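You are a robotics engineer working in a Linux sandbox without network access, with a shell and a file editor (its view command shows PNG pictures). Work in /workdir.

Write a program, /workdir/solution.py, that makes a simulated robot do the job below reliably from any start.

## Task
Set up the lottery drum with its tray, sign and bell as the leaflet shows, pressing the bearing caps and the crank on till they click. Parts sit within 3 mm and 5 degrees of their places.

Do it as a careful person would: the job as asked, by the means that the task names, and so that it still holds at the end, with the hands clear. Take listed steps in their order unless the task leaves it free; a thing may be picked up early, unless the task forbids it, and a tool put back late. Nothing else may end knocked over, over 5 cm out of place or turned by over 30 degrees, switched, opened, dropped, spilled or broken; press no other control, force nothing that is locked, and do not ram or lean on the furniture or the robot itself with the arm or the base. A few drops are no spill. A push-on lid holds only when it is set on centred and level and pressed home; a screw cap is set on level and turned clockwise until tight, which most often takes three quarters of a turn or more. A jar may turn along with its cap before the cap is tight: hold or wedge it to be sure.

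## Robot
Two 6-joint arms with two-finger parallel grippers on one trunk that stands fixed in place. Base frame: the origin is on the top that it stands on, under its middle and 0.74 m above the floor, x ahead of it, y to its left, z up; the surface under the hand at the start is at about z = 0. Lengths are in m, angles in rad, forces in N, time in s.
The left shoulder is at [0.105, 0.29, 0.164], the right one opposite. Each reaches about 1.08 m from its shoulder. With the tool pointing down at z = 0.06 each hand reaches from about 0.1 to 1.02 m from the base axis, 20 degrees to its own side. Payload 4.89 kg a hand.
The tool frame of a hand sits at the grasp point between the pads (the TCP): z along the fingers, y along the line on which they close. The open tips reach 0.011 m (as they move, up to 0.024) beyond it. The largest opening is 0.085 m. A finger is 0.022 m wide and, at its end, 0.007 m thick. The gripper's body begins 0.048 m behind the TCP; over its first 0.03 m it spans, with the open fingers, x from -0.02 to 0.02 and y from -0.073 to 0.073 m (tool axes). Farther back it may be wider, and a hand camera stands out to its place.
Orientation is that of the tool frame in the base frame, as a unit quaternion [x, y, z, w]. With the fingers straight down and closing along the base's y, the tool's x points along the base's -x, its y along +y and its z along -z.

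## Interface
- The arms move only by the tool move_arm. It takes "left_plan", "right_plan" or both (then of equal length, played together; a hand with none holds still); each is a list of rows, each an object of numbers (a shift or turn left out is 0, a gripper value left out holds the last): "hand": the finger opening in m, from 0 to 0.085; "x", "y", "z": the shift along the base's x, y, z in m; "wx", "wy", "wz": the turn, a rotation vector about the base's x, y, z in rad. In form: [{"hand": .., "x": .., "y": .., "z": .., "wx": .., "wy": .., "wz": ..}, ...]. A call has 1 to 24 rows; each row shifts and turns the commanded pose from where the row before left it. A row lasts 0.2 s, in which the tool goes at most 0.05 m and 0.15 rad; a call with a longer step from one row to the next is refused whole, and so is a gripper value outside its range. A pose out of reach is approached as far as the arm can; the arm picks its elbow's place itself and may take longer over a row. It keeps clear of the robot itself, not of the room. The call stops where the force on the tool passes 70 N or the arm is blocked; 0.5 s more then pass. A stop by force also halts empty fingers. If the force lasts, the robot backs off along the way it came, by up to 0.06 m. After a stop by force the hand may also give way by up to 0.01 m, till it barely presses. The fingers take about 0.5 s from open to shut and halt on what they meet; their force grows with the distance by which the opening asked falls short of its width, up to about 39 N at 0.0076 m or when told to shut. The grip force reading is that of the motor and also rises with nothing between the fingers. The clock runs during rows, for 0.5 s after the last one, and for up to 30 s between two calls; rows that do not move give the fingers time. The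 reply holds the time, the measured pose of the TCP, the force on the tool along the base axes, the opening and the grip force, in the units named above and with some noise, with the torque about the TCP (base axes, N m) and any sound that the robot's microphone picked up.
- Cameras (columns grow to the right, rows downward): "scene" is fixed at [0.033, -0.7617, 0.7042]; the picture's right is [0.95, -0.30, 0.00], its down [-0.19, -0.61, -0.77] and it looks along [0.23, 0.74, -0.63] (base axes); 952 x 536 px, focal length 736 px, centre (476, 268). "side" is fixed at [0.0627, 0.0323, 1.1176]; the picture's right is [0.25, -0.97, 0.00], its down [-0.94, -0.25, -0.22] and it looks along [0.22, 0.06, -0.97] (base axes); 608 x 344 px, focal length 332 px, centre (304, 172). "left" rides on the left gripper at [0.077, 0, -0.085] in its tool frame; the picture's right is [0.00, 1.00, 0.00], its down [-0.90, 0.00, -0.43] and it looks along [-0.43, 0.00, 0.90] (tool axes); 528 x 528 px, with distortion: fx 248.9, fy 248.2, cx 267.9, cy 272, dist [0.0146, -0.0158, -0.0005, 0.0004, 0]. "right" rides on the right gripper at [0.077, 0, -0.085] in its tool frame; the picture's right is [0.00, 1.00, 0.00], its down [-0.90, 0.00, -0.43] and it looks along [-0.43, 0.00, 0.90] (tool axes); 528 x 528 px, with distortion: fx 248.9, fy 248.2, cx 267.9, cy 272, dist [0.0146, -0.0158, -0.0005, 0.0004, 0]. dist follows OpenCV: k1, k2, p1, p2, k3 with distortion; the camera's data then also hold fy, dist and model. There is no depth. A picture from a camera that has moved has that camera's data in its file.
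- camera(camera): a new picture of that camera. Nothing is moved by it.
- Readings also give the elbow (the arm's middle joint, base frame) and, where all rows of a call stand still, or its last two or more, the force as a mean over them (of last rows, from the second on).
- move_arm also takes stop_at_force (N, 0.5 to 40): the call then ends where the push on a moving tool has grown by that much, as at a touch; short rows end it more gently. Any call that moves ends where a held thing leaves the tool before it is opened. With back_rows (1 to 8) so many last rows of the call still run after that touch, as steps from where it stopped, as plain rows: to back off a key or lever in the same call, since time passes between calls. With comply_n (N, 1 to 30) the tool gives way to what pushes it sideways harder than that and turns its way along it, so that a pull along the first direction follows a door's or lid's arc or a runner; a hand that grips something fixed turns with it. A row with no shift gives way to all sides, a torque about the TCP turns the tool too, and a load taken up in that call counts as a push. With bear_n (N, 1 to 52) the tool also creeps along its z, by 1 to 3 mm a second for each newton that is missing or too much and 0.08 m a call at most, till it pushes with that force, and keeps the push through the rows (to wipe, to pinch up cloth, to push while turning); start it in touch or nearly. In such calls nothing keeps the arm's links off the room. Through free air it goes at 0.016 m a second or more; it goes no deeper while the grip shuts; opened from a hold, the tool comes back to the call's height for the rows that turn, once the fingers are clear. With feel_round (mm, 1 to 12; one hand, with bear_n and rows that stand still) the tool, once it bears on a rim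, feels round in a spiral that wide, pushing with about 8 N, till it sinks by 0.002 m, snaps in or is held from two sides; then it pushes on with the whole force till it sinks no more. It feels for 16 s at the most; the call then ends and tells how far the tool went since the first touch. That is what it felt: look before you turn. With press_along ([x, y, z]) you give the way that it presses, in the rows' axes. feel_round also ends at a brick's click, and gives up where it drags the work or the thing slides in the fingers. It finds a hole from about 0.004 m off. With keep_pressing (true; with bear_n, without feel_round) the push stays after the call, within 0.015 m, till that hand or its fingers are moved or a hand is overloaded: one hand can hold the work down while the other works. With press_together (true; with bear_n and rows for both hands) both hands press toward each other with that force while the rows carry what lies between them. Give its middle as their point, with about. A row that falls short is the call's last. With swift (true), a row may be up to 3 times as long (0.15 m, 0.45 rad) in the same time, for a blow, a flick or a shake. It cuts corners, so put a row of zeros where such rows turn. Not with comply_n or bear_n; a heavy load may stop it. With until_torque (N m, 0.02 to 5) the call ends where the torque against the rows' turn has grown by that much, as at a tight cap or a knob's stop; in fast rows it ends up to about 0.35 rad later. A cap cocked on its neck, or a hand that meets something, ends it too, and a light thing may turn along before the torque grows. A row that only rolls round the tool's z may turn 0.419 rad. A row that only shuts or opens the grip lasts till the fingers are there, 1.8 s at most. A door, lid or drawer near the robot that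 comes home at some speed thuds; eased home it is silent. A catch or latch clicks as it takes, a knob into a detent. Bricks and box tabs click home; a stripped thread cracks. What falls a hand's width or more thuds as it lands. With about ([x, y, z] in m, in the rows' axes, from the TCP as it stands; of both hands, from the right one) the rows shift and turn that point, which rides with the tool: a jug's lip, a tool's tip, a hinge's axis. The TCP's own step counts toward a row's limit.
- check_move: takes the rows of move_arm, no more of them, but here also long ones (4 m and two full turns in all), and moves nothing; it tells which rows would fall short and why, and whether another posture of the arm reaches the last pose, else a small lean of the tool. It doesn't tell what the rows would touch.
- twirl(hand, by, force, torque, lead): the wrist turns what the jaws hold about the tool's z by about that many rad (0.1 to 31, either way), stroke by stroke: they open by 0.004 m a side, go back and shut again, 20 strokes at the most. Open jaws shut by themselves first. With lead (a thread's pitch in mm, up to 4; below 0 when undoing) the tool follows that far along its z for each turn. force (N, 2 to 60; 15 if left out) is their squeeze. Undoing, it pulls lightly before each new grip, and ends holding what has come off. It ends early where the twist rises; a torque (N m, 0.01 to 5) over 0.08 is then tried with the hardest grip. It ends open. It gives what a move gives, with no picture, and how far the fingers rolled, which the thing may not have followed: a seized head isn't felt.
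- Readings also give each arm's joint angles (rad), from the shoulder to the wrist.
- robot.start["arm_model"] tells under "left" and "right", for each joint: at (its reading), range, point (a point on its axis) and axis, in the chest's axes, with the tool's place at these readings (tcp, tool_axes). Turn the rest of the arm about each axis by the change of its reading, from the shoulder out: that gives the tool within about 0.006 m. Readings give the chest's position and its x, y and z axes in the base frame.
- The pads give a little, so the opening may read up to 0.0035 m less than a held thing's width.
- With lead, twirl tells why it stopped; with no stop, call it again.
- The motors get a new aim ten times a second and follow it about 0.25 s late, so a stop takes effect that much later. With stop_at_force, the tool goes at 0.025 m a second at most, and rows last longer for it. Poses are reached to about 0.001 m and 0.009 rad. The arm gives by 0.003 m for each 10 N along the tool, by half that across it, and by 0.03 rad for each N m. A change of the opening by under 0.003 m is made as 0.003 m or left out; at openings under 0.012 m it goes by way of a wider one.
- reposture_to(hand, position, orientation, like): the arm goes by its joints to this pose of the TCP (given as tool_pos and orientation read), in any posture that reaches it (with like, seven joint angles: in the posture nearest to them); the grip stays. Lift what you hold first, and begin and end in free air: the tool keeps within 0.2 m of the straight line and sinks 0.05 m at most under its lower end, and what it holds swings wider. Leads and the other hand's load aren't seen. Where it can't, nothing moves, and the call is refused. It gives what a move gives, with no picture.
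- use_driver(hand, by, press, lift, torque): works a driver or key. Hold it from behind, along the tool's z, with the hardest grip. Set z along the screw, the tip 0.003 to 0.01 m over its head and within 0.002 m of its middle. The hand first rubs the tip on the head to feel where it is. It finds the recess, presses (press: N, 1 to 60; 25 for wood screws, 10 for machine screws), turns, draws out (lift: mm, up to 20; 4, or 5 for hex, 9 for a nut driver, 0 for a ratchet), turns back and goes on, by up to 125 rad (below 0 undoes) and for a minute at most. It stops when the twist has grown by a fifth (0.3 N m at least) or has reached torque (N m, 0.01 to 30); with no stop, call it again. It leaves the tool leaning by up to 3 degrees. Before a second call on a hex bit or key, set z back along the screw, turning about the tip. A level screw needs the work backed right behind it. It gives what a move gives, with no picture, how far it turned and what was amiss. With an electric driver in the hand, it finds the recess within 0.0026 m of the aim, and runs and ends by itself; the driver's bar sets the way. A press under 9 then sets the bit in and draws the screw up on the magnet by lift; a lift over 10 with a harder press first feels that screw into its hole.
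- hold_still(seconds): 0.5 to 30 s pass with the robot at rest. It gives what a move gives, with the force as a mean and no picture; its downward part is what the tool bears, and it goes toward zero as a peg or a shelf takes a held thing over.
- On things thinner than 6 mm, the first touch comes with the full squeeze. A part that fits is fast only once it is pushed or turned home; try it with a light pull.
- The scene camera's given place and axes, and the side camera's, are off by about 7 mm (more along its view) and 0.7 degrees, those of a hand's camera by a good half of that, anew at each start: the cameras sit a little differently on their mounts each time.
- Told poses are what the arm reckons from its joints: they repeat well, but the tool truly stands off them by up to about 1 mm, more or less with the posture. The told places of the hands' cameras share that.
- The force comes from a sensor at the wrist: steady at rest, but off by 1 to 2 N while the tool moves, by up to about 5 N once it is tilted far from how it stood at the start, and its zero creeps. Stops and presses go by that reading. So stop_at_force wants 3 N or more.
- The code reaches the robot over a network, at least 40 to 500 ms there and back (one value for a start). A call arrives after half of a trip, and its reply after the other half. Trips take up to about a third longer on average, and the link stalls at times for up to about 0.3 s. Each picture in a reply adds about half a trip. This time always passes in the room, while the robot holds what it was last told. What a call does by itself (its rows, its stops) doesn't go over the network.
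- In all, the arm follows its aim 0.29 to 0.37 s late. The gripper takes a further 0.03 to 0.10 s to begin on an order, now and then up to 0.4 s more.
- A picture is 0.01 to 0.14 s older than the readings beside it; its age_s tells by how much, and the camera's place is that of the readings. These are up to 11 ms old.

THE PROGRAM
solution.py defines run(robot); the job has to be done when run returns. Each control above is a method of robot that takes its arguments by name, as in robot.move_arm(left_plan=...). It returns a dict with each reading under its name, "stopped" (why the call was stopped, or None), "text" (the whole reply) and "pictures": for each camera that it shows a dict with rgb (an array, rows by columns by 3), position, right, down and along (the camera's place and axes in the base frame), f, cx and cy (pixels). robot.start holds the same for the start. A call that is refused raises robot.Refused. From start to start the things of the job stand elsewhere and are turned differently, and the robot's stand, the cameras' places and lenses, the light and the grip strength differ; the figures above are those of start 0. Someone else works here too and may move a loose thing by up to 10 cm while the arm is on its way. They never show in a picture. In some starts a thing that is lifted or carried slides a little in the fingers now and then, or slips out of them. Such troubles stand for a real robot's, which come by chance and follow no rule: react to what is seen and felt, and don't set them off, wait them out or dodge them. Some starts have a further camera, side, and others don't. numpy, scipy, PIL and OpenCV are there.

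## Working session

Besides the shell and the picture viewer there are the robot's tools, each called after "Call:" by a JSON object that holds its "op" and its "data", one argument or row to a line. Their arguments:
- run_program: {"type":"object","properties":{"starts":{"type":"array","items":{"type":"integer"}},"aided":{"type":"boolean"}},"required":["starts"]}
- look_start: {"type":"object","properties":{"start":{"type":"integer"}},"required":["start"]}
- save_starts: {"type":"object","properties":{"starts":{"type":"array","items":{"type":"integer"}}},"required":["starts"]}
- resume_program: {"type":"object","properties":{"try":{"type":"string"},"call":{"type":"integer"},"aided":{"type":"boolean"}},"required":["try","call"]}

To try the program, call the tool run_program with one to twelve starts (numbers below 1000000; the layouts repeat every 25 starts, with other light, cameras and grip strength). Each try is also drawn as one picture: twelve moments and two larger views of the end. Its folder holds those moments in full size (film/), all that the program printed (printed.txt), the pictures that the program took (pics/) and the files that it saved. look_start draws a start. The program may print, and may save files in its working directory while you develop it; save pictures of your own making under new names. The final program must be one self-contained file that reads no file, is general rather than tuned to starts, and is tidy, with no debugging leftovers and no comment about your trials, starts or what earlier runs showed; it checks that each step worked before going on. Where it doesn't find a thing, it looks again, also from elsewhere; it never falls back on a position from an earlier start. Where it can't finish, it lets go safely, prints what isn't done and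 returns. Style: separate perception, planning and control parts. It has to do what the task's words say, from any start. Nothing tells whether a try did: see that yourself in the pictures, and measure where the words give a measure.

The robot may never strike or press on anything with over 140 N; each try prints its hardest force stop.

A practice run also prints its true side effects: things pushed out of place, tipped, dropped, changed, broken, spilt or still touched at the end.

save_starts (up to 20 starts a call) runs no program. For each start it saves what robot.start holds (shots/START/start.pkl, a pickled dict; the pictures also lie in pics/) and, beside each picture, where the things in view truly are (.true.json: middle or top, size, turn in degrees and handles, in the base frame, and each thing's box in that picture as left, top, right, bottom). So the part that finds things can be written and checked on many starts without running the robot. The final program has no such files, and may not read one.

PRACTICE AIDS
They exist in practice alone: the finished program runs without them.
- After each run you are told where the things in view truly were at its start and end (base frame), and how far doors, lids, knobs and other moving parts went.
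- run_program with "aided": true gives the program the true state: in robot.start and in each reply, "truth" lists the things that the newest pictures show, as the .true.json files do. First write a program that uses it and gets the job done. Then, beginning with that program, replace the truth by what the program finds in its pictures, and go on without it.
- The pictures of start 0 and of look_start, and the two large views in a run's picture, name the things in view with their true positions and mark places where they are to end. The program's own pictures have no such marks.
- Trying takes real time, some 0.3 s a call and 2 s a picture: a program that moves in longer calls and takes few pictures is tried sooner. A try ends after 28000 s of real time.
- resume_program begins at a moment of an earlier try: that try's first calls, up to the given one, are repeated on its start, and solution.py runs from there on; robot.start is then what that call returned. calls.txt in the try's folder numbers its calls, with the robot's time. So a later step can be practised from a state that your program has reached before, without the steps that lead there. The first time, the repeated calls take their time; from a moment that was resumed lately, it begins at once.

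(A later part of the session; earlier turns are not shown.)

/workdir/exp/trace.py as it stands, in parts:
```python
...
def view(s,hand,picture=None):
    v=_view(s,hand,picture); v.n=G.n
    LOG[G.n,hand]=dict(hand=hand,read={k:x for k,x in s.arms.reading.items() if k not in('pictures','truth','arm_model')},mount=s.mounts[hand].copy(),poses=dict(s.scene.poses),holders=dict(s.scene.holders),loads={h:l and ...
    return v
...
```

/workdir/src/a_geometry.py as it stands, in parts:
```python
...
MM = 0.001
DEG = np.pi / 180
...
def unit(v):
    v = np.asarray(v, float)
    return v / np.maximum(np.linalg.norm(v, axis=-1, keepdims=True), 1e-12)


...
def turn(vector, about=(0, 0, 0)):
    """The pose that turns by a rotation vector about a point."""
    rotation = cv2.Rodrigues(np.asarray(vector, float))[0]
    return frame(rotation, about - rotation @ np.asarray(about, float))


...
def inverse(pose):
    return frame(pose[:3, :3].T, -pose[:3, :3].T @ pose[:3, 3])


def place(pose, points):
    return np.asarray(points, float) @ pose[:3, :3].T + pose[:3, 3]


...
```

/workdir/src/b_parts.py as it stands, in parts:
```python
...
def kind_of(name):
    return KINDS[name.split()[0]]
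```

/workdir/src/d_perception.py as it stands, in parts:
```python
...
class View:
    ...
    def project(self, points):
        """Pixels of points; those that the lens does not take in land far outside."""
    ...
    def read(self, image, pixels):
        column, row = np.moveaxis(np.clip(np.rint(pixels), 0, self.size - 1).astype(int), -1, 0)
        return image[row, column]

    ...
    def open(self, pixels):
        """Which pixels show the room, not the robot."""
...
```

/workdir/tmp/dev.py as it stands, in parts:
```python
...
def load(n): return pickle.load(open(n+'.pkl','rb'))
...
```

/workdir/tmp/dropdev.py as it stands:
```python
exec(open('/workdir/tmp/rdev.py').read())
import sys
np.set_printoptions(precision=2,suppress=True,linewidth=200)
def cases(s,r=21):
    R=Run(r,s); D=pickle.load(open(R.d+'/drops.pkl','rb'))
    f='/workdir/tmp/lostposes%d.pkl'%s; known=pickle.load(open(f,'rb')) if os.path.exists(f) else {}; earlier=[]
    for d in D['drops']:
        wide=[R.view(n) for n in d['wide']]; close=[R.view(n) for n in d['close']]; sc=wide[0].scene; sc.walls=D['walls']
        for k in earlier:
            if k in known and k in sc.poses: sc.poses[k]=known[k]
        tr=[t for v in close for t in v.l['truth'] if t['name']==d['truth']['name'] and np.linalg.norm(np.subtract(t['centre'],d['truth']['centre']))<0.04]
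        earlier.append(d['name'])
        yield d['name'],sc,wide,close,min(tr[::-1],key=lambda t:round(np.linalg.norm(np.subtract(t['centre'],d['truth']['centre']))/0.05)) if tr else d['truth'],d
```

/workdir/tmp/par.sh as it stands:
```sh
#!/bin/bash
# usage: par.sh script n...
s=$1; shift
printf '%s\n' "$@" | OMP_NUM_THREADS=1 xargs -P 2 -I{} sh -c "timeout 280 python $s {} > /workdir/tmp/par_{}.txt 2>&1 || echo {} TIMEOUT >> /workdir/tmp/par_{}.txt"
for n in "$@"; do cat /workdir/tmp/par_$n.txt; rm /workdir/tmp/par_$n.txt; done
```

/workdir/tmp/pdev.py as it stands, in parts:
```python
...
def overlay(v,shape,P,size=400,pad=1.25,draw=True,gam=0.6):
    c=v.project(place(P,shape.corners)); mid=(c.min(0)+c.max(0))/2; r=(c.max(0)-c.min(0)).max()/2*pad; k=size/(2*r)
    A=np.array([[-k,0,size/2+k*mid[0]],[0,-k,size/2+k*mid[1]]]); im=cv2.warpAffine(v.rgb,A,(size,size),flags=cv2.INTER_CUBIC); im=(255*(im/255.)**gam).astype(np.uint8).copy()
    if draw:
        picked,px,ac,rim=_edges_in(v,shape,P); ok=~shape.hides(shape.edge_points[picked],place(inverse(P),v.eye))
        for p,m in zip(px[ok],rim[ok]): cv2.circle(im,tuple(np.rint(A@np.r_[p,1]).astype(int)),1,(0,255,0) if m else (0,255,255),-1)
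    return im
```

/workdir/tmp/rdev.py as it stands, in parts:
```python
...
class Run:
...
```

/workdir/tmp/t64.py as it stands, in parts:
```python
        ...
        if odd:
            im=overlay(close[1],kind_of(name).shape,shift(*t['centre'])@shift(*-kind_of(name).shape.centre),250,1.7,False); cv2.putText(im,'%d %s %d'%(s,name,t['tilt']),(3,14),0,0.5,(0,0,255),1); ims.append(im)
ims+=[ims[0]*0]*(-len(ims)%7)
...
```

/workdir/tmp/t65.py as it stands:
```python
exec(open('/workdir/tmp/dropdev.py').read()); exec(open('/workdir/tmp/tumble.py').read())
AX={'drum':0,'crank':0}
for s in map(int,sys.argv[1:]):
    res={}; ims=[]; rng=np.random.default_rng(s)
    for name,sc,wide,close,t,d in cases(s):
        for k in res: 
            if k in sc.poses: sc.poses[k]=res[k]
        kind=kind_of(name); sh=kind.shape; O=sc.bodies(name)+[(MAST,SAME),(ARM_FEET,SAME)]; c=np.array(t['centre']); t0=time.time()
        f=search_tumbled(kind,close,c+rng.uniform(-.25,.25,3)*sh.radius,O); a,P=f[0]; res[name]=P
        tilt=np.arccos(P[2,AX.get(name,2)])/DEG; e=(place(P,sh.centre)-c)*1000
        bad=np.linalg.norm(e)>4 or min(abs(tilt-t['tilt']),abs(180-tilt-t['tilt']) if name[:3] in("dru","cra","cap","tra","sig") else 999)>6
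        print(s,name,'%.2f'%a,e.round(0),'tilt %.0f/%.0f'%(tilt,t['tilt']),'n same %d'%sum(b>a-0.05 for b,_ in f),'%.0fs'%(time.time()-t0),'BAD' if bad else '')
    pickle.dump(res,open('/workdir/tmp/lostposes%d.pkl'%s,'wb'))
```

```bash
cd /workdir && cat tmp/dry.py tmp/t52.py tmp/pdev.py; cat exp/dropdata.py
```

```text
# planning-only dry run: perception replaced by truth
import sys,traceback
exec(open('/workdir/tmp/rdev.py').read()); exec(open('/workdir/tmp/mock.py').read())
ATTEMPTS=2
class Dry(Mock):
    def __init__(s,n):
        super().__init__(n); s.job=None; s.grip=None
    def check_move(s,**k): return {}
    def move_arm(s,left_plan=None,right_plan=None,**kw):
        r=super().move_arm(left_plan,right_plan,**kw); r['stopped']=None; r['heard']='snap' if 'bear_n' in kw else None
        for h in HANDS:
            if s.grip and s.grip[0]==h and r[h+'_width']==0: r[h+'_width']=s.grip[1]
        return r
@functools.lru_cache(None)
def known(): return [make(n).true for n in range(12)]
def synth(seed):
    R=np.random.default_rng(seed); job=make(seed%12); L=job.true['leaflet']; K=known()
    balls=np.vstack([forward(h,job.arms.joints(h))[1][0] for h in HANDS]); rad=np.tile(BALL_RADII,2)
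    while True:
        P={'leaflet':L}; B=[(LEAFLET,L),(MAST,SAME),(ARM_FEET,SAME)]
        for k in 'base drum rack crank bell tray'.split()+['cap 1','cap 2']:
            sh=FULL_RACK if k=='rack' else kind_of(k).shape
            for _ in range(30):
                src=K[R.integers(12)]; p=L@inverse(src['leaflet'])@src[k if k[:3]!='cap' else 'cap %d'%R.integers(1,3)]
                a=R.uniform(-180,180) if k[:3] in('cap','tra') else R.uniform(-12,12)+(90*R.integers(4) if k=='base' and R.uniform()<0.4 else 0)
                p=shift(*R.uniform(-0.025,0.025,2))@turn(a*DEG*Z,place(p,sh.centre))@p; pts=place(p,sh.probes)
                if room_among(pts,B).min()>0.013 and min(room_among(place(q,o.probes),[(sh,p)]).min() for o,q in B)>0.013 and (np.linalg.norm(pts[:,None]-balls,axis=2)-rad).min()>0.01: break
            else: break
            P[k]=p; B.append((sh,p))
        else: break
    job.true=P; return job
def make(n,things=None):
    if n>=100: return synth(n)
    D=pickle.load(open(f'/workdir/runs/006_start{n+25}/data.pkl','rb')); T=[(NAMES[t['name']],)+true_pose(t) for t in D['truth']]
    m=Dry(n); job=Job(m); m.job=job; P={}
    for k,sh,p in T: P.setdefault(k,[]).append(p)
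    P={k:v[0] for k,v in P.items() if k not in('cap','post','sign')}|{'cap 1':P['cap'][0],'cap 2':P['cap'][1],'_sign':P['sign'][0]}
    if (inverse(P['rack'])@P['_sign'])[1,3]<0: P['rack']=P['rack']@HALF_TURN
    job.true=P; job.n=n; return job
class V:
    def __init__(s,T): s.tool=T; s.eye=place(T,CAMERA[:3,3])
Pilot.view=lambda s,hand,picture=None: V(s.arms.pose(hand))
search_leaflet=lambda views:(1,JOB.true['leaflet'])
walls_around=lambda leaflet,views:pickle.load(open("/workdir/tmp/walls.pkl","rb"))[JOB.n]
WALL=0.55
fit=lambda shape,pose,*a,**k:pose
slid_in_hand=lambda shape,g,views:g
between_pads=lambda *a:1
def _find(s,name,views=None,sure=0):
    if name in s.scene.poses:
        pt=place(s.scene.poses[name],kind_of(name).shape.centre); s.look_at(pt*(1,1,0)+0.02*Z,0.28,s.scene.group(name)); return s._enter(name,JOB.true.get('lost '+name,s.scene.poses[name]))
    s._enter(name,JOB.true[name])
Lookout.find=_find; Lookout.review=lambda s,v:None; Lookout.measure=lambda s,n,v:None; Lookout.shows=lambda s,n,v:1
def _roll(s,span): s.views_of('drum',2); return s.scene.roll_of('drum')
Lookout.drum_roll=_roll
def _pk(s,hand,rel,out): s._line_up(hand,rel,0); return 0
Fitter._peck=_pk
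def _po(s,hand,rel,stand): s._line_up(hand,rel,0); return True
Fitter._push_on=_po
_feel=Arms.feel
def feel(s,hand,target,force,step=0.004):
    _feel(s,hand,target,force,step); f=sys._getframe(1).f_code.co_name
    if f=='set_down' and step<0.002: _feel(s,hand,shift(z=0.012)@target,force); return True
    if f=='press_cap': _feel(s,hand,shift(z=0.006)@target,force); return True
    return False
Arms.feel=feel
_pick=Fitter.pick
def pick(s,name,carry):
    s.arms.robot.grip=(carry.hand,carry.grasp.width); LOGS.append('%s:%s/%.0f/%.0f°/%.1f'%(name,carry.hand[0],carry.grasp.width*1e3,slant(carry.target@carry.grasp.tool)/DEG,carry.cost)); _pick(s,name,carry)
Fitter.pick=pick
_lg=Fitter._let_go
def lg(s,*a): s.arms.robot.grip=None; _lg(s,*a)
Fitter._let_go=lg
_td=Fitter.turn_drum
def td(s,*a): _td(s,*a); LOGS.append('roll %.0f'%(s.scene.roll_of('drum')/DEG))
Fitter.turn_drum=td
def dry(n,hook=None):
    global JOB,LOGS
    JOB=make(n); LOGS=[]; t=time.time()
    if hook: hook(JOB)
    try: JOB.assemble()
    except Trouble as e: print('STOPPED',e)
    JOB.withdraw()
    print(n,'OK' if all(map(JOB.done,STEPS)) else 'FAILED','sim %.0f cpu %.0f'%(JOB.arms.reading['clock'],time.time()-t),*LOGS,flush=True)
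if __name__=='__main__' and len(sys.argv)>1 and sys.argv[0].endswith('dry.py'):
    for n in map(int,sys.argv[1:]): dry(n)
def why(space,joints,opening,load=None):
    import copy
    names={id(k.shape):n for n,k in KINDS.items()}|{id(MAST):'mast',id(NEXT_PLACE):'next'}
    def part(**k):
        s=copy.copy(space); s.bodies=[]; s.planes=np.array([(0,0,1,9.)]); s.pans=(-9,9); s.shunned=[]; s.other_balls=space.other_balls[:1]; s.other_radii=space.other_radii[:1]
        vars(s).update(k); return s.clearance(joints,opening,load).min()
    own=part(); out={'self':own}
    for i,p in enumerate(space.planes): out['plane%d'%i]=part(planes=p[None])
    for i,b in enumerate(space.bodies): out[names.get(id(b[0]),'gripper')+str(i)]=part(bodies=[b])
    out['pans']=part(pans=space.pans); out['otherarm']=part(other_balls=space.other_balls,other_radii=space.other_radii)
    return {k:round(v*1000) for k,v in out.items() if v<0.03 and (k=='self' or v<own)}
def upto(n,name,job=None):
    """Scene with the steps before name done."""
    global JOB,LOGS
    JOB=job or make(n); LOGS=[]; sc=JOB.scene; sc.add('leaflet',JOB.true['leaflet']); sc.walls=walls_around(None,None); JOB.pilot.least_pans.clear()
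    for k in 'base rack drum bell tray crank'.split()+['cap 1','cap 2']: JOB.lookout._enter(k,JOB.true[k])
    for k in STEPS:
        if k==name: break
        sc.add(k,sc.seat(k),'drum' if k=='crank' else 'base')
    return JOB
def explain(job,name,pose,top=6):
    kind=kind_of(name); sp=job.pilot.spaces(name)
    for h in HANDS:
        R=[]
        for g in grasps_of(kind.grips):
            T=pose@g.tool; e=_effort(sp[h],T)
            if np.isfinite(e):
                o=release_opening(g); R.append((grasp_room(sp[h],kind.shape,pose,g,o),g,T,o))
        R.sort(key=first,reverse=True); print(' ',h,len(R),'reachable,',sum(r[0]>WORK_MARGIN for r in R),'free; pans',np.round(sp[h].pans,2))
        for room,g,T,o in R[:top]:
            ps=[shift(z=u)@T for u in(0,.015,.04,.07,.1)]; q=reach_all(h,ps); q2=reach_all(h,[backed_off(T,b) for b in(0,.02,.04,.06)])
            print('     room %.0f w%.0f slant %.0f z'%(room*1e3,g.width*1e3,slant(T)/DEG),T[:3,2].round(1),'x',T[:3,0].round(1),None if q is None else why(sp[h],q,g.width),None if q2 is None else why(sp[h],q2,o),'other %.0f'%(1e3*plan_park(h,parks(sp[OTHER[h]]),work_of(h,T),o)[1]))
exec(open('/workdir/tmp/dry.py').read())
np.set_printoptions(precision=2,suppress=True,linewidth=200)
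ATTEMPTS=2
_pr=plan_route
def plan_route(space,a,b,w,load=None,lowest=0):
    r=_pr(space,a,b,w,load,lowest)
    if r is None:
        print('NO ROUTE',space.hand,LOGS[-1:],'pans',np.array(space.pans),'w',round(w,3),'load',load and load.name,[f.name for f in traceback.extract_stack()[-6:-1]])
        for q in(a,b):
            p,h,room=_rise(space,q,w,load,lowest); print('   ',q,forward(space.hand,q)[0][0][:3,3],why(space,q,w,load),'rise to %.2f'%h[-1],why(space,p[-1],w,load))
        print('    other',JOB.arms.joints(OTHER[space.hand]),JOB.arms.pose(OTHER[space.hand])[:3,3])
        G[0]+=1
        if G[0]>8: raise SystemExit
    return r
_cd=Pilot.come_down
def cd(s,hand,goal):
    try: _cd(s,hand,goal)
    except Trouble:
        q=reach_all(hand,between(s.arms.aim[hand],goal)); print('NO WAY DOWN',hand,s.arms.aim[hand][:3,3],goal[:3,3],q is not None and why(s.space(hand),q,s.arms.opening(hand),s.loads[hand])); raise
Pilot.come_down=cd
_f=Job.lay_ready
def fe(s,name,targets,lo):
    try: return _f(s,name,targets,lo)
    except Trouble as e:
        if 'no hand can take' in str(e):
            print('PICK',name,s.scene.poses[name][:3,3]); explain(s,name,s.scene.poses[name],3); print('SEAT',targets[0][:3,3]); explain(s,name,targets[0],3); raise SystemExit
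        raise
Job.lay_ready=fe
G=[0]
for n in map(int,sys.argv[1:]):
    G[0]=0; print('==',n)
    try: dry(n)
    except SystemExit: pass
exec(open('/workdir/tmp/dev.py').read())
for f in 'b_parts c_robot d_perception'.split(): exec(compile(open(f'/workdir/src/{f}.py').read(),f,'exec'))
exec(open('/workdir/tmp/truth.py').read())
NAMES={'lottery drum base':'base','drum post':'post','prize sign':'sign','post rack':'rack','ball tray':'tray','bearing cap':'cap','hand bell':'bell','lottery drum':'drum','drum crank':'crank','lottery drum leaflet':'leaflet'}
def mkview(l,mounts):
    r=l['read']; h=l['hand']; bodies=[(MAST,SAME)]; C=[]
    for k in HANDS:
        P=frame(Rotation.from_quat(r[k+'_orientation']).as_matrix(),r[k+'_tool_pos']); bodies.append((gripper(min(max(r[k+'_width'],0),WIDEST)),P))
        C.append(forward(k,np.delete(r[k+'_joint angles'],2))[1][0])
        if k==h: tool=P
    v=View(l["pic"],tool,mounts[h],bodies,(np.vstack(C),np.tile(BALL_RADII,2))); v.tag=l['tag']; v.hand=h; v.rgb=l['pic']['rgb']; v.tool=tool
    return v
def data(s):
    D=pickle.load(open(f'/workdir/runs/006_start{s}/data.pkl','rb')); mounts={h:np.eye(4) for h in HANDS}
    import os
    f=f'/workdir/tmp/mounts{s}.pkl'
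    if os.path.exists(f) and USECAL: mounts=pickle.load(open(f,'rb'))
    return [mkview(l,mounts) for l in D['log']],[(NAMES[t['name']],)+true_pose(t) for t in D['truth']],mounts
USECAL=True
def overlay(v,shape,P,size=400,pad=1.25,draw=True,gam=0.6):
    c=v.project(place(P,shape.corners)); mid=(c.min(0)+c.max(0))/2; r=(c.max(0)-c.min(0)).max()/2*pad; k=size/(2*r)
    A=np.array([[-k,0,size/2+k*mid[0]],[0,-k,size/2+k*mid[1]]]); im=cv2.warpAffine(v.rgb,A,(size,size),flags=cv2.INTER_CUBIC); im=(255*(im/255.)**gam).astype(np.uint8).copy()
    if draw:
        picked,px,ac,rim=_edges_in(v,shape,P); ok=~shape.hides(shape.edge_points[picked],place(inverse(P),v.eye))
        for p,m in zip(px[ok],rim[ok]): cv2.circle(im,tuple(np.rint(A@np.r_[p,1]).astype(int)),1,(0,255,0) if m else (0,255,255),-1)
    return im
def assemble(s):
    DG.rng=np.random.default_rng(int(abs(s.arms.reading['left_tool_pos'][0])*1e4)+int(s.arms.robot.start['pictures']['left']['rgb'].sum())%1000)
    s.lookout.survey(); sc=s.scene; out=[]
    for name in ['post 1','tray','cap 1','sign','bell','crank','drum','post 2','cap 2']:
        if G.clock>750: break
        try:
            if name not in sc.poses: continue
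            before=sc.poses[name]; kind=kind_of(name)
            targets=[sc.seat(name)@t for t in kind.twins] if name!='crank' else [sc.seat(name)@turn(r*X) for r in CRANK_ROLLS]
            carry=plan_carry(s.pilot.spaces(name),kind,before,targets)
            if carry is None: continue
            s.pick(name,carry); h=carry.hand; DROP[name]=1
            rel=inverse(sc.poses['base'])@carry.target
            s.pilot.make_way(h,carry.target@carry.grasp.tool)
            with contextlib.suppress(Trouble): s.fitter._approach(h,s.fitter._tool_for(h,rel,0.11 if name=='drum' else STEPS[name].entry+0.025))
            if DROP[name]: s.arms.set_fingers(h,WIDEST); s.arms.set_fingers(h,0)
            at=place(s.arms.pose(h)@s.pilot.loads[h].pose,kind.shape.centre); s.pilot.loads[h]=None
            views=[]; seen=[]
            for _ in range(2):
                views.append(s.lookout.look_at(at*(1,1,0)+0.02*Z,0.28,(),views)); seen+=G.last
            same=[place(p,kind.shape.centre) for k,p in sc.poses.items() if kind_of(k) is kind]
            seen=[t for t in seen if NAMES.get(t['name'])==name.split()[0] and all(np.linalg.norm(c[:2]-t['centre'][:2])>0.02 for c in same)]
            if not seen: say('LANDED',name,'out of view'); continue
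            t=seen[-1]; say('LANDED',name,t['centre'],'yaw',t['yaw'],'tilt',t['tilt'],'moved %.3f'%np.linalg.norm(at[:2]-t['centre'][:2]),'from z %.2f'%at[2])
            sc.add(name,shift(*t['centre'])@turn(t['yaw']*DEG*Z)@turn(t['tilt']*DEG*X)@shift(*-kind.shape.centre))
            close=[]
            for _ in range(3): close.append(s.lookout.look_at(np.array(t['centre'])+DG.rng.uniform(-.015,.015,3),0.19+0.1*(name=='drum'),[name],close))
            out.append(dict(name=name,at=at,before=before,truth=t,wide=[v.n for v in views],close=[v.n for v in close]))
            pickle.dump(dict(drops=out,walls=sc.walls),open('drops.pkl','wb'))
        except Trouble as e:
            say('skip',name,e)
            for h in HANDS:
                if s.pilot.loads[h]: s.arms.set_fingers(h,WIDEST); s.pilot.loads[h]=None
Job.assemble=assemble
```

```bash
cd /workdir && cat > tmp/t66.py <<'E'
exec(open('/workdir/tmp/dropdev.py').read())
want=sys.argv[1]; ims=[]
for s in range(75,87):
    known=pickle.load(open('/workdir/tmp/lostposes%d.pkl'%s,'rb'))
    R=Run(21,s); D=pickle.load(open(R.d+'/drops.pkl','rb'))
    for d in D['drops']:
        if not d['name'].startswith(want) or (want=='cap' and d['truth']['tilt']<20): continue
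        sh=kind_of(d['name']).shape
        row=np.hstack([overlay(R.view(n),sh,known[d['name']],200,1.2,False,0.45 if want=='cap' else 1.0) for n in d['close']])
        cv2.putText(row,'%d %s %d'%(s,d['name'],d['truth']['tilt']),(3,14),0,0.5,(0,0,255),1); ims.append(row)
while len(ims)%3: ims.append(0*ims[0])
cv2.imwrite('/workdir/tmp/o_%s.png'%want,np.vstack([np.hstack(ims[i:i+3]) for i in range(0,len(ims),3)])[...,::-1])
E
python tmp/t66.py cap & python tmp/t66.py sign; python tmp/t66.py tray; wait
```

```text
Traceback (most recent call last):
  File "/workdir/tmp/t66.py", line 4, in <module>
    known=pickle.load(open('/workdir/tmp/lostposes%d.pkl'%s,'rb'))
                      ~~~~^^^^^^^^^^^^^^^^^^^^^^^^^^^^^^^^^^^^^^^
FileNotFoundError: [Errno 2] No such file or directory: '/workdir/tmp/lostposes76.pkl'
Traceback (most recent call last):
  File "/workdir/tmp/t66.py", line 4, in <module>
    known=pickle.load(open('/workdir/tmp/lostposes%d.pkl'%s,'rb'))
                      ~~~~^^^^^^^^^^^^^^^^^^^^^^^^^^^^^^^^^^^^^^^
FileNotFoundError: [Errno 2] No such file or directory: '/workdir/tmp/lostposes76.pkl'
Traceback (most recent call last):
  File "/workdir/tmp/t66.py", line 4, in <module>
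    known=pickle.load(open('/workdir/tmp/lostposes%d.pkl'%s,'rb'))
                      ~~~~^^^^^^^^^^^^^^^^^^^^^^^^^^^^^^^^^^^^^^^
FileNotFoundError: [Errno 2] No such file or directory: '/workdir/tmp/lostposes76.pkl'
```

View /workdir/tmp/o_cap.png

```text
The path /workdir/tmp/o_cap.png does not exist. Please provide a valid path.
```

View /workdir/tmp/o_sign.png

```text
The path /workdir/tmp/o_sign.png does not exist. Please provide a valid path.
```

View /workdir/tmp/o_tray.png

```text
The path /workdir/tmp/o_tray.png does not exist. Please provide a valid path.
```

```bash
cd /workdir && ls tmp/lostposes* ; ls runs/021_*/drops.pkl; tmp/par.sh tmp/t65.py $(for s in $(seq 75 86); do [ -f tmp/lostposes$s.pkl ] || echo $s; done); python tmp/t66.py cap & python tmp/t66.py sign; python tmp/t66.py tray; wait
```

```text
tmp/lostposes75.pkl
tmp/lostposes77.pkl
tmp/lostposes78.pkl
tmp/lostposes80.pkl
tmp/lostposes82.pkl
tmp/lostposes85.pkl
runs/021_start75/drops.pkl
runs/021_start76/drops.pkl
runs/021_start77/drops.pkl
runs/021_start78/drops.pkl
runs/021_start79/drops.pkl
runs/021_start80/drops.pkl
runs/021_start81/drops.pkl
runs/021_start82/drops.pkl
runs/021_start83/drops.pkl
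runs/021_start84/drops.pkl
runs/021_start85/drops.pkl
runs/021_start86/drops.pkl
76 post 1 0.41 [11.  5. -4.] tilt 16/0 n same 3 4s BAD
76 cap 1 0.77 [1. 1. 1.] tilt 88/0 n same 11 6s BAD
76 sign 0.71 [-1.  0. -1.] tilt 91/90 n same 2 5s 
76 crank 0.86 [-1. -0.  0.] tilt 91/90 n same 1 4s 
76 drum 0.74 [ 0. -0. -0.] tilt 35/34 n same 9 5s 
79 post 1 0.83 [ 1. -0.  0.] tilt 90/90 n same 5 4s 
79 cap 1 0.92 [ 1.  0. -0.] tilt 179/0 n same 4 6s 
79 sign 0.85 [ 0. -0. -0.] tilt 0/0 n same 1 5s 
79 bell 0.71 [ 1. -0. -1.] tilt 100/101 n same 14 4s 
79 crank 0.80 [ 0. -1. -0.] tilt 86/90 n same 2 4s 
79 drum 0.78 [ 1. -1.  0.] tilt 90/90 n same 1 5s 
79 post 2 0.80 [ 0. -0. -1.] tilt 102/103 n same 5 4s 
79 cap 2 0.91 [-0. -0.  1.] tilt 179/0 n same 1 6s 
81 post 1 0.85 [-0.  0. -0.] tilt 0/0 n same 1 4s 
81 tray 0.89 [0. 0. 1.] tilt 2/0 n same 4 4s 
81 cap 1 0.67 [ 0. -0. -1.] tilt 93/90 n same 1 6s 
81 sign 0.72 [-0. -0. -1.] tilt 89/90 n same 1 4s 
81 bell 0.81 [-0.  0. -0.] tilt 0/0 n same 11 4s 
81 crank 0.78 [-0.  1. -0.] tilt 21/21 n same 1 4s 
81 drum 0.83 [-1.  0.  1.] tilt 90/90 n same 1 5s 
81 cap 2 0.74 [3. 0. 2.] tilt 159/0 n same 11 6s BAD
83 post 1 0.81 [ 0. -0. -1.] tilt 0/0 n same 2 4s 
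83 tray 0.87 [1. 0. 0.] tilt 178/0 n same 5 4s 
83 cap 1 0.88 [ 1. -1. -0.] tilt 179/0 n same 1 6s 
83 sign 0.80 [ 1. -1. -1.] tilt 7/7 n same 2 4s 
83 bell 0.80 [ 0. -0. -0.] tilt 100/101 n same 13 4s 
83 crank 0.84 [ 1. -0. -0.] tilt 98/96 n same 3 4s 
83 drum 0.71 [ -1.   5. -18.] tilt 162/18 n same 7 5s BAD
83 post 2 0.82 [-0. -2. -2.] tilt 90/90 n same 2 4s 
83 cap 2 0.88 [ 0. -0. -1.] tilt 90/90 n same 3 6s 
84 post 1 0.38 [  6.  31. -13.] tilt 53/0 n same 6 4s BAD
84 tray 0.93 [ 0. -0. -0.] tilt 2/0 n same 5 4s 
84 cap 1 0.91 [ 0.  0. -1.] tilt 180/0 n same 3 6s 
84 sign 0.69 [ 0. -0. -1.] tilt 90/90 n same 2 5s 
84 crank 0.85 [ 0. -0. -0.] tilt 92/90 n same 3 4s 
84 drum 0.82 [-0.  0. -0.] tilt 90/90 n same 1 5s 
84 post 2 0.40 [ -4. -31.   6.] tilt 31/0 n same 5 4s BAD
86 post 1 0.76 [ 1.  0. -1.] tilt 1/0 n same 2 4s 
86 tray 0.83 [1. 0. 0.] tilt 173/0 n same 6 5s BAD
86 cap 1 0.77 [ 1.  0. -1.] tilt 89/90 n same 4 6s 
86 sign 0.66 [ 0. -1. -3.] tilt 91/90 n same 2 5s 
86 bell 0.58 [ 1. -0. -2.] tilt 119/121 n same 1 4s 
86 crank 0.83 [ 1.  0. -0.] tilt 90/90 n same 2 4s 
86 drum 0.78 [ 1.  1. -0.] tilt 90/90 n same 1 5s 
86 post 2 0.71 [ 1. -0.  3.] tilt 0/0 n same 1 4s 
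```

View /workdir/tmp/o_cap.png

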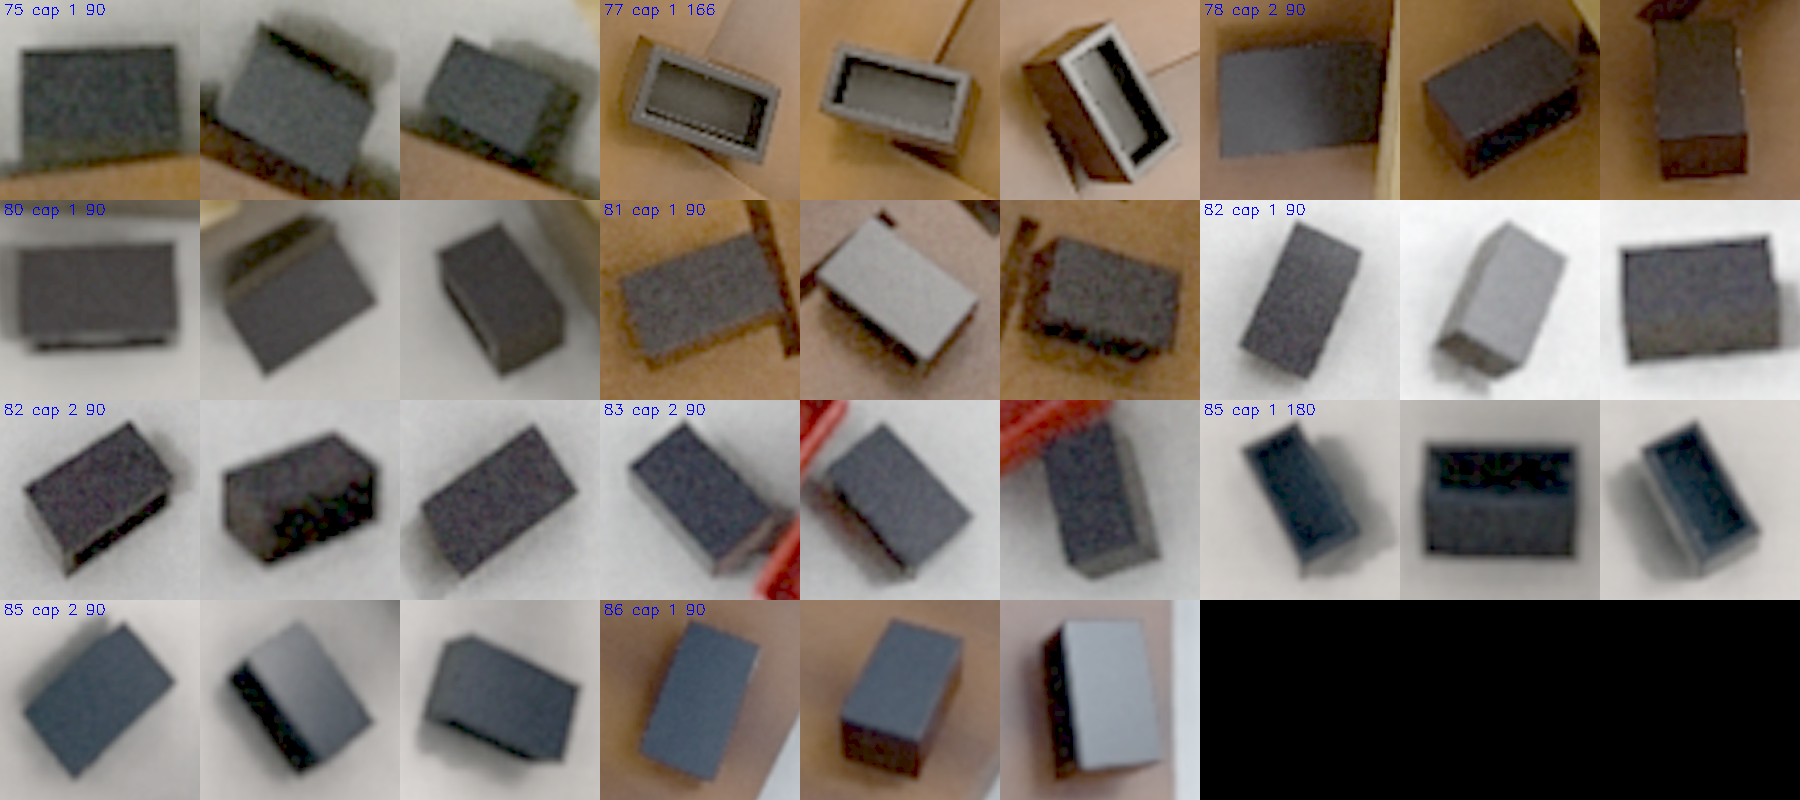

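View /workdir/tmp/o_sign.png

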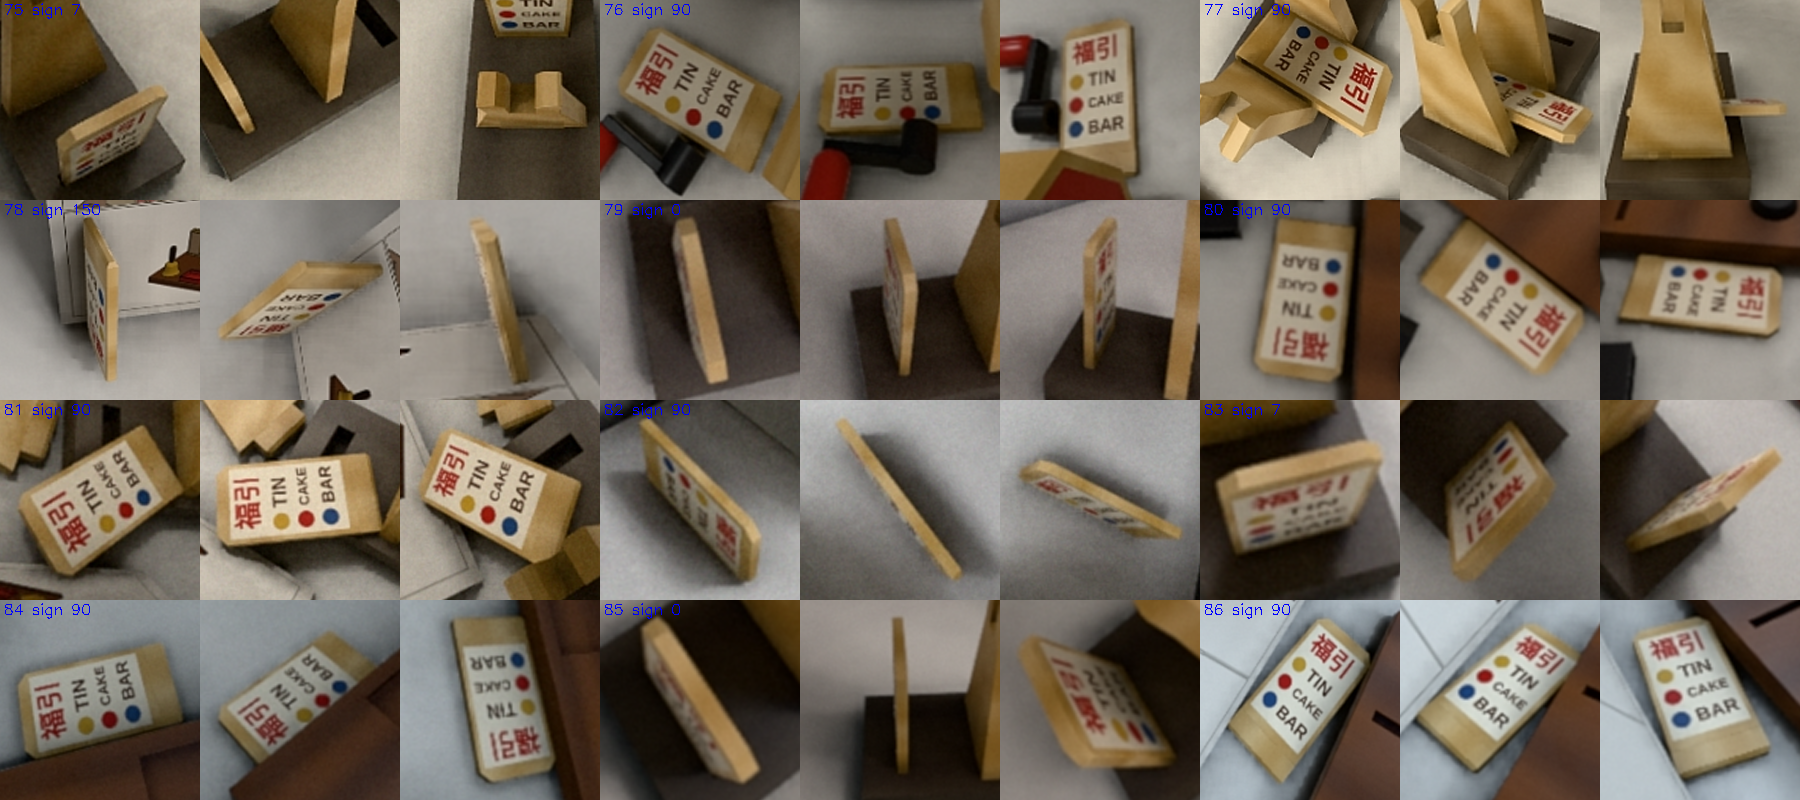

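View /workdir/tmp/o_tray.png

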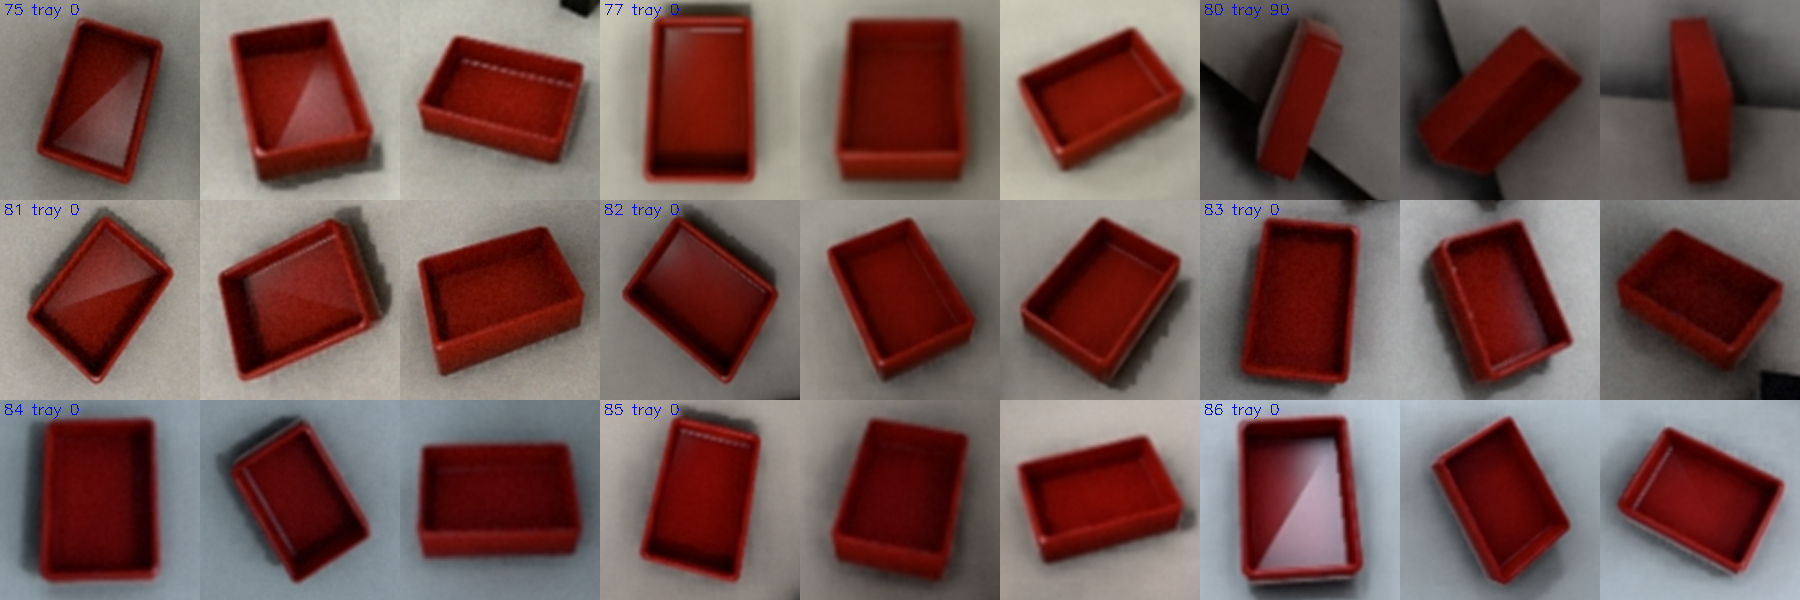

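```bash
cd /workdir && cp -r src src_bak7 && cat > tmp/t67.py <<'E'
exec(open('/workdir/tmp/dropdev.py').read())
def patch(xs,ys,zs): return np.stack(np.meshgrid(*[np.linspace(a,b,1 if a==b else 16) for a,b in (xs,ys,zs)]),-1).reshape(-1,3)*MM
PL={'cap':(patch((-16,16),(-7,7),(22,22)),Z),'tray':(patch((-32,32),(-22,22),(.5,.5)),-Z),'sign':(patch((-21,21),(0,0),(-10,1)),Y)}
def busy(k,P,v):
    pts,n=PL[k]; eye=place(inverse(P),v.eye); c=unit(eye-pts.mean(0))@n
    if k=='sign': c=abs(c)
    if c<0.2: return None
    px=v.project(place(P,pts)); L=v.read(cv2.GaussianBlur(v.tones[...,2],(0,0),0.8),px)
    A=np.c_[px,np.ones(len(px))]; r=L-A@np.linalg.lstsq(A,L,rcond=None)[0]
    return '%.2f:%.3f/%.1f'%(c,r.std(),L.mean())
for want in('cap','tray','sign'):
  for s in range(75,87):
    known=pickle.load(open('/workdir/tmp/lostposes%d.pkl'%s,'rb'))
    R=Run(21,s); D=pickle.load(open(R.d+'/drops.pkl','rb'))
    for d in D['drops']:
        if not d['name'].startswith(want): continue
        sh=kind_of(d['name']).shape; P=known[d['name']]; F=turn(np.pi*Y,sh.centre); V=[R.view(n) for n in d['close']]
        if abs(np.arccos(P[2,2])/DEG-d['truth']['tilt'])>90: P=P@F
        print(s,d['name'],d['truth']['tilt'],'plain',*filter(None,[busy(want,P,v) for v in V]),'| other',*filter(None,[busy(want,P@F,v) for v in V]))
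E
python tmp/t67.py
```

```text
75 cap 1 90 plain 0.27:0.313/-2.4 | other 0.25:0.065/-2.1
75 cap 2 0 plain 0.99:0.031/-1.0 0.84:0.042/-1.6 0.87:0.051/-2.0 | other
76 cap 1 0 plain 0.27:0.090/-1.0 0.26:0.088/-1.2 | other
77 cap 1 166 plain | other 0.95:0.324/-2.1 0.95:0.266/-1.8 0.84:0.582/-1.7
77 cap 2 0 plain 0.90:0.166/-1.6 0.99:0.115/-1.7 0.82:0.025/-0.6 | other
78 cap 2 90 plain | other 0.49:0.177/-2.9
79 cap 1 0 plain 0.95:0.129/-2.0 0.94:0.089/-1.6 0.80:0.214/-1.9 | other
79 cap 2 0 plain 1.00:0.059/-2.1 0.78:0.160/-1.5 0.80:0.105/-1.9 | other
80 cap 1 90 plain 0.21:0.214/-1.2 0.20:0.275/-1.6 | other 0.21:0.121/-1.9
80 cap 2 0 plain 0.96:0.045/-2.1 0.93:0.033/-1.6 0.94:0.015/-1.3 | other
81 cap 1 90 plain | other 0.27:0.314/-2.3 0.32:0.236/-2.6
81 cap 2 0 plain 0.84:0.019/-0.8 1.00:0.102/-1.9 0.72:0.182/-1.9 | other
82 cap 1 90 plain | other 0.22:0.117/-0.7 0.54:0.226/-1.8
82 cap 2 90 plain | other 0.31:0.435/-2.0 0.66:0.483/-2.6
83 cap 1 0 plain 0.95:0.037/-1.4 0.87:0.120/-1.8 0.79:0.178/-1.8 | other
83 cap 2 90 plain 0.24:0.077/-1.4 | other
84 cap 1 0 plain 0.97:0.079/-1.8 0.78:0.110/-2.0 0.94:0.106/-1.6 | other
85 cap 1 180 plain | other 0.97:0.340/-2.4 0.77:0.474/-2.6 0.96:0.370/-2.4
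85 cap 2 90 plain | other 0.51:0.463/-2.5 0.22:0.333/-2.0
86 cap 1 90 plain 0.38:0.373/-2.7 | other
75 tray 0 plain | other 1.00:0.340/-1.2 0.77:0.332/-1.1 0.79:0.233/-1.1
77 tray 0 plain | other 1.00:0.256/-1.2 0.80:0.214/-1.4 0.81:0.244/-1.2
80 tray 90 plain 0.46:0.145/-1.6 | other
81 tray 0 plain | other 1.00:0.332/-1.1 0.87:0.325/-1.2 0.78:0.224/-1.3
82 tray 0 plain | other 0.99:0.272/-1.2 0.85:0.193/-1.3 0.83:0.269/-1.3
83 tray 0 plain | other 1.00:0.241/-1.5 0.87:0.332/-1.3 0.79:0.215/-1.6
84 tray 0 plain | other 0.98:0.244/-1.4 0.93:0.245/-1.4 0.83:0.194/-1.4
85 tray 0 plain | other 1.00:0.215/-1.3 0.81:0.186/-1.5 0.77:0.238/-1.2
86 tray 0 plain | other 0.95:0.480/-0.8 0.86:0.184/-1.4 0.97:0.213/-1.3
75 sign 7 plain 0.94:0.280/-0.9 0.77:0.402/-0.9 0.90:0.167/-1.1 | other 0.84:0.043/-1.0 0.71:0.280/-0.9 0.94:0.041/-1.0
76 sign 90 plain 1.00:0.054/-0.5 0.83:0.053/-0.9 0.85:0.130/-0.5 | other 0.98:0.153/-0.3 0.83:0.157/-0.5 0.78:0.129/-0.1
77 sign 90 plain 0.95:0.204/-0.4 0.52:0.064/-0.2 | other 0.84:0.230/-0.3 0.46:0.163/-0.4
78 sign 150 plain 0.22:0.090/-0.5 0.32:0.055/-0.2 | other 0.25:0.115/-0.2
79 sign 0 plain 0.22:0.103/-1.1 | other 0.27:0.075/-0.2
80 sign 90 plain 0.89:0.067/-0.3 0.95:0.081/-0.3 0.80:0.077/-0.3 | other 0.98:0.137/-0.1 0.91:0.121/-0.1 0.84:0.147/-0.0
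81 sign 90 plain 0.80:0.053/-0.2 0.94:0.043/-0.2 0.98:0.109/-0.4 | other 0.93:0.144/-0.1 0.96:0.149/-0.0 0.88:0.152/-0.1
82 sign 90 plain 0.32:0.075/-0.7 | other 0.37:0.099/-0.5 0.22:0.057/-0.2
83 sign 7 plain 0.21:0.081/-0.8 0.28:0.089/-1.0 | other 0.29:0.053/-0.3 0.38:0.096/-0.5
84 sign 90 plain 0.99:0.085/-0.4 0.81:0.167/-0.5 0.81:0.055/-0.4 | other 0.99:0.149/-0.2 0.89:0.202/-0.3 0.85:0.125/-0.2
85 sign 0 plain 0.26:0.095/-1.2 | other 0.36:0.107/-0.4
86 sign 90 plain 0.99:0.054/-0.2 0.83:0.044/-0.1 0.88:0.058/-0.1 | other 0.98:0.157/-0.1 0.74:0.171/-0.1 0.75:0.119/-0.0
```

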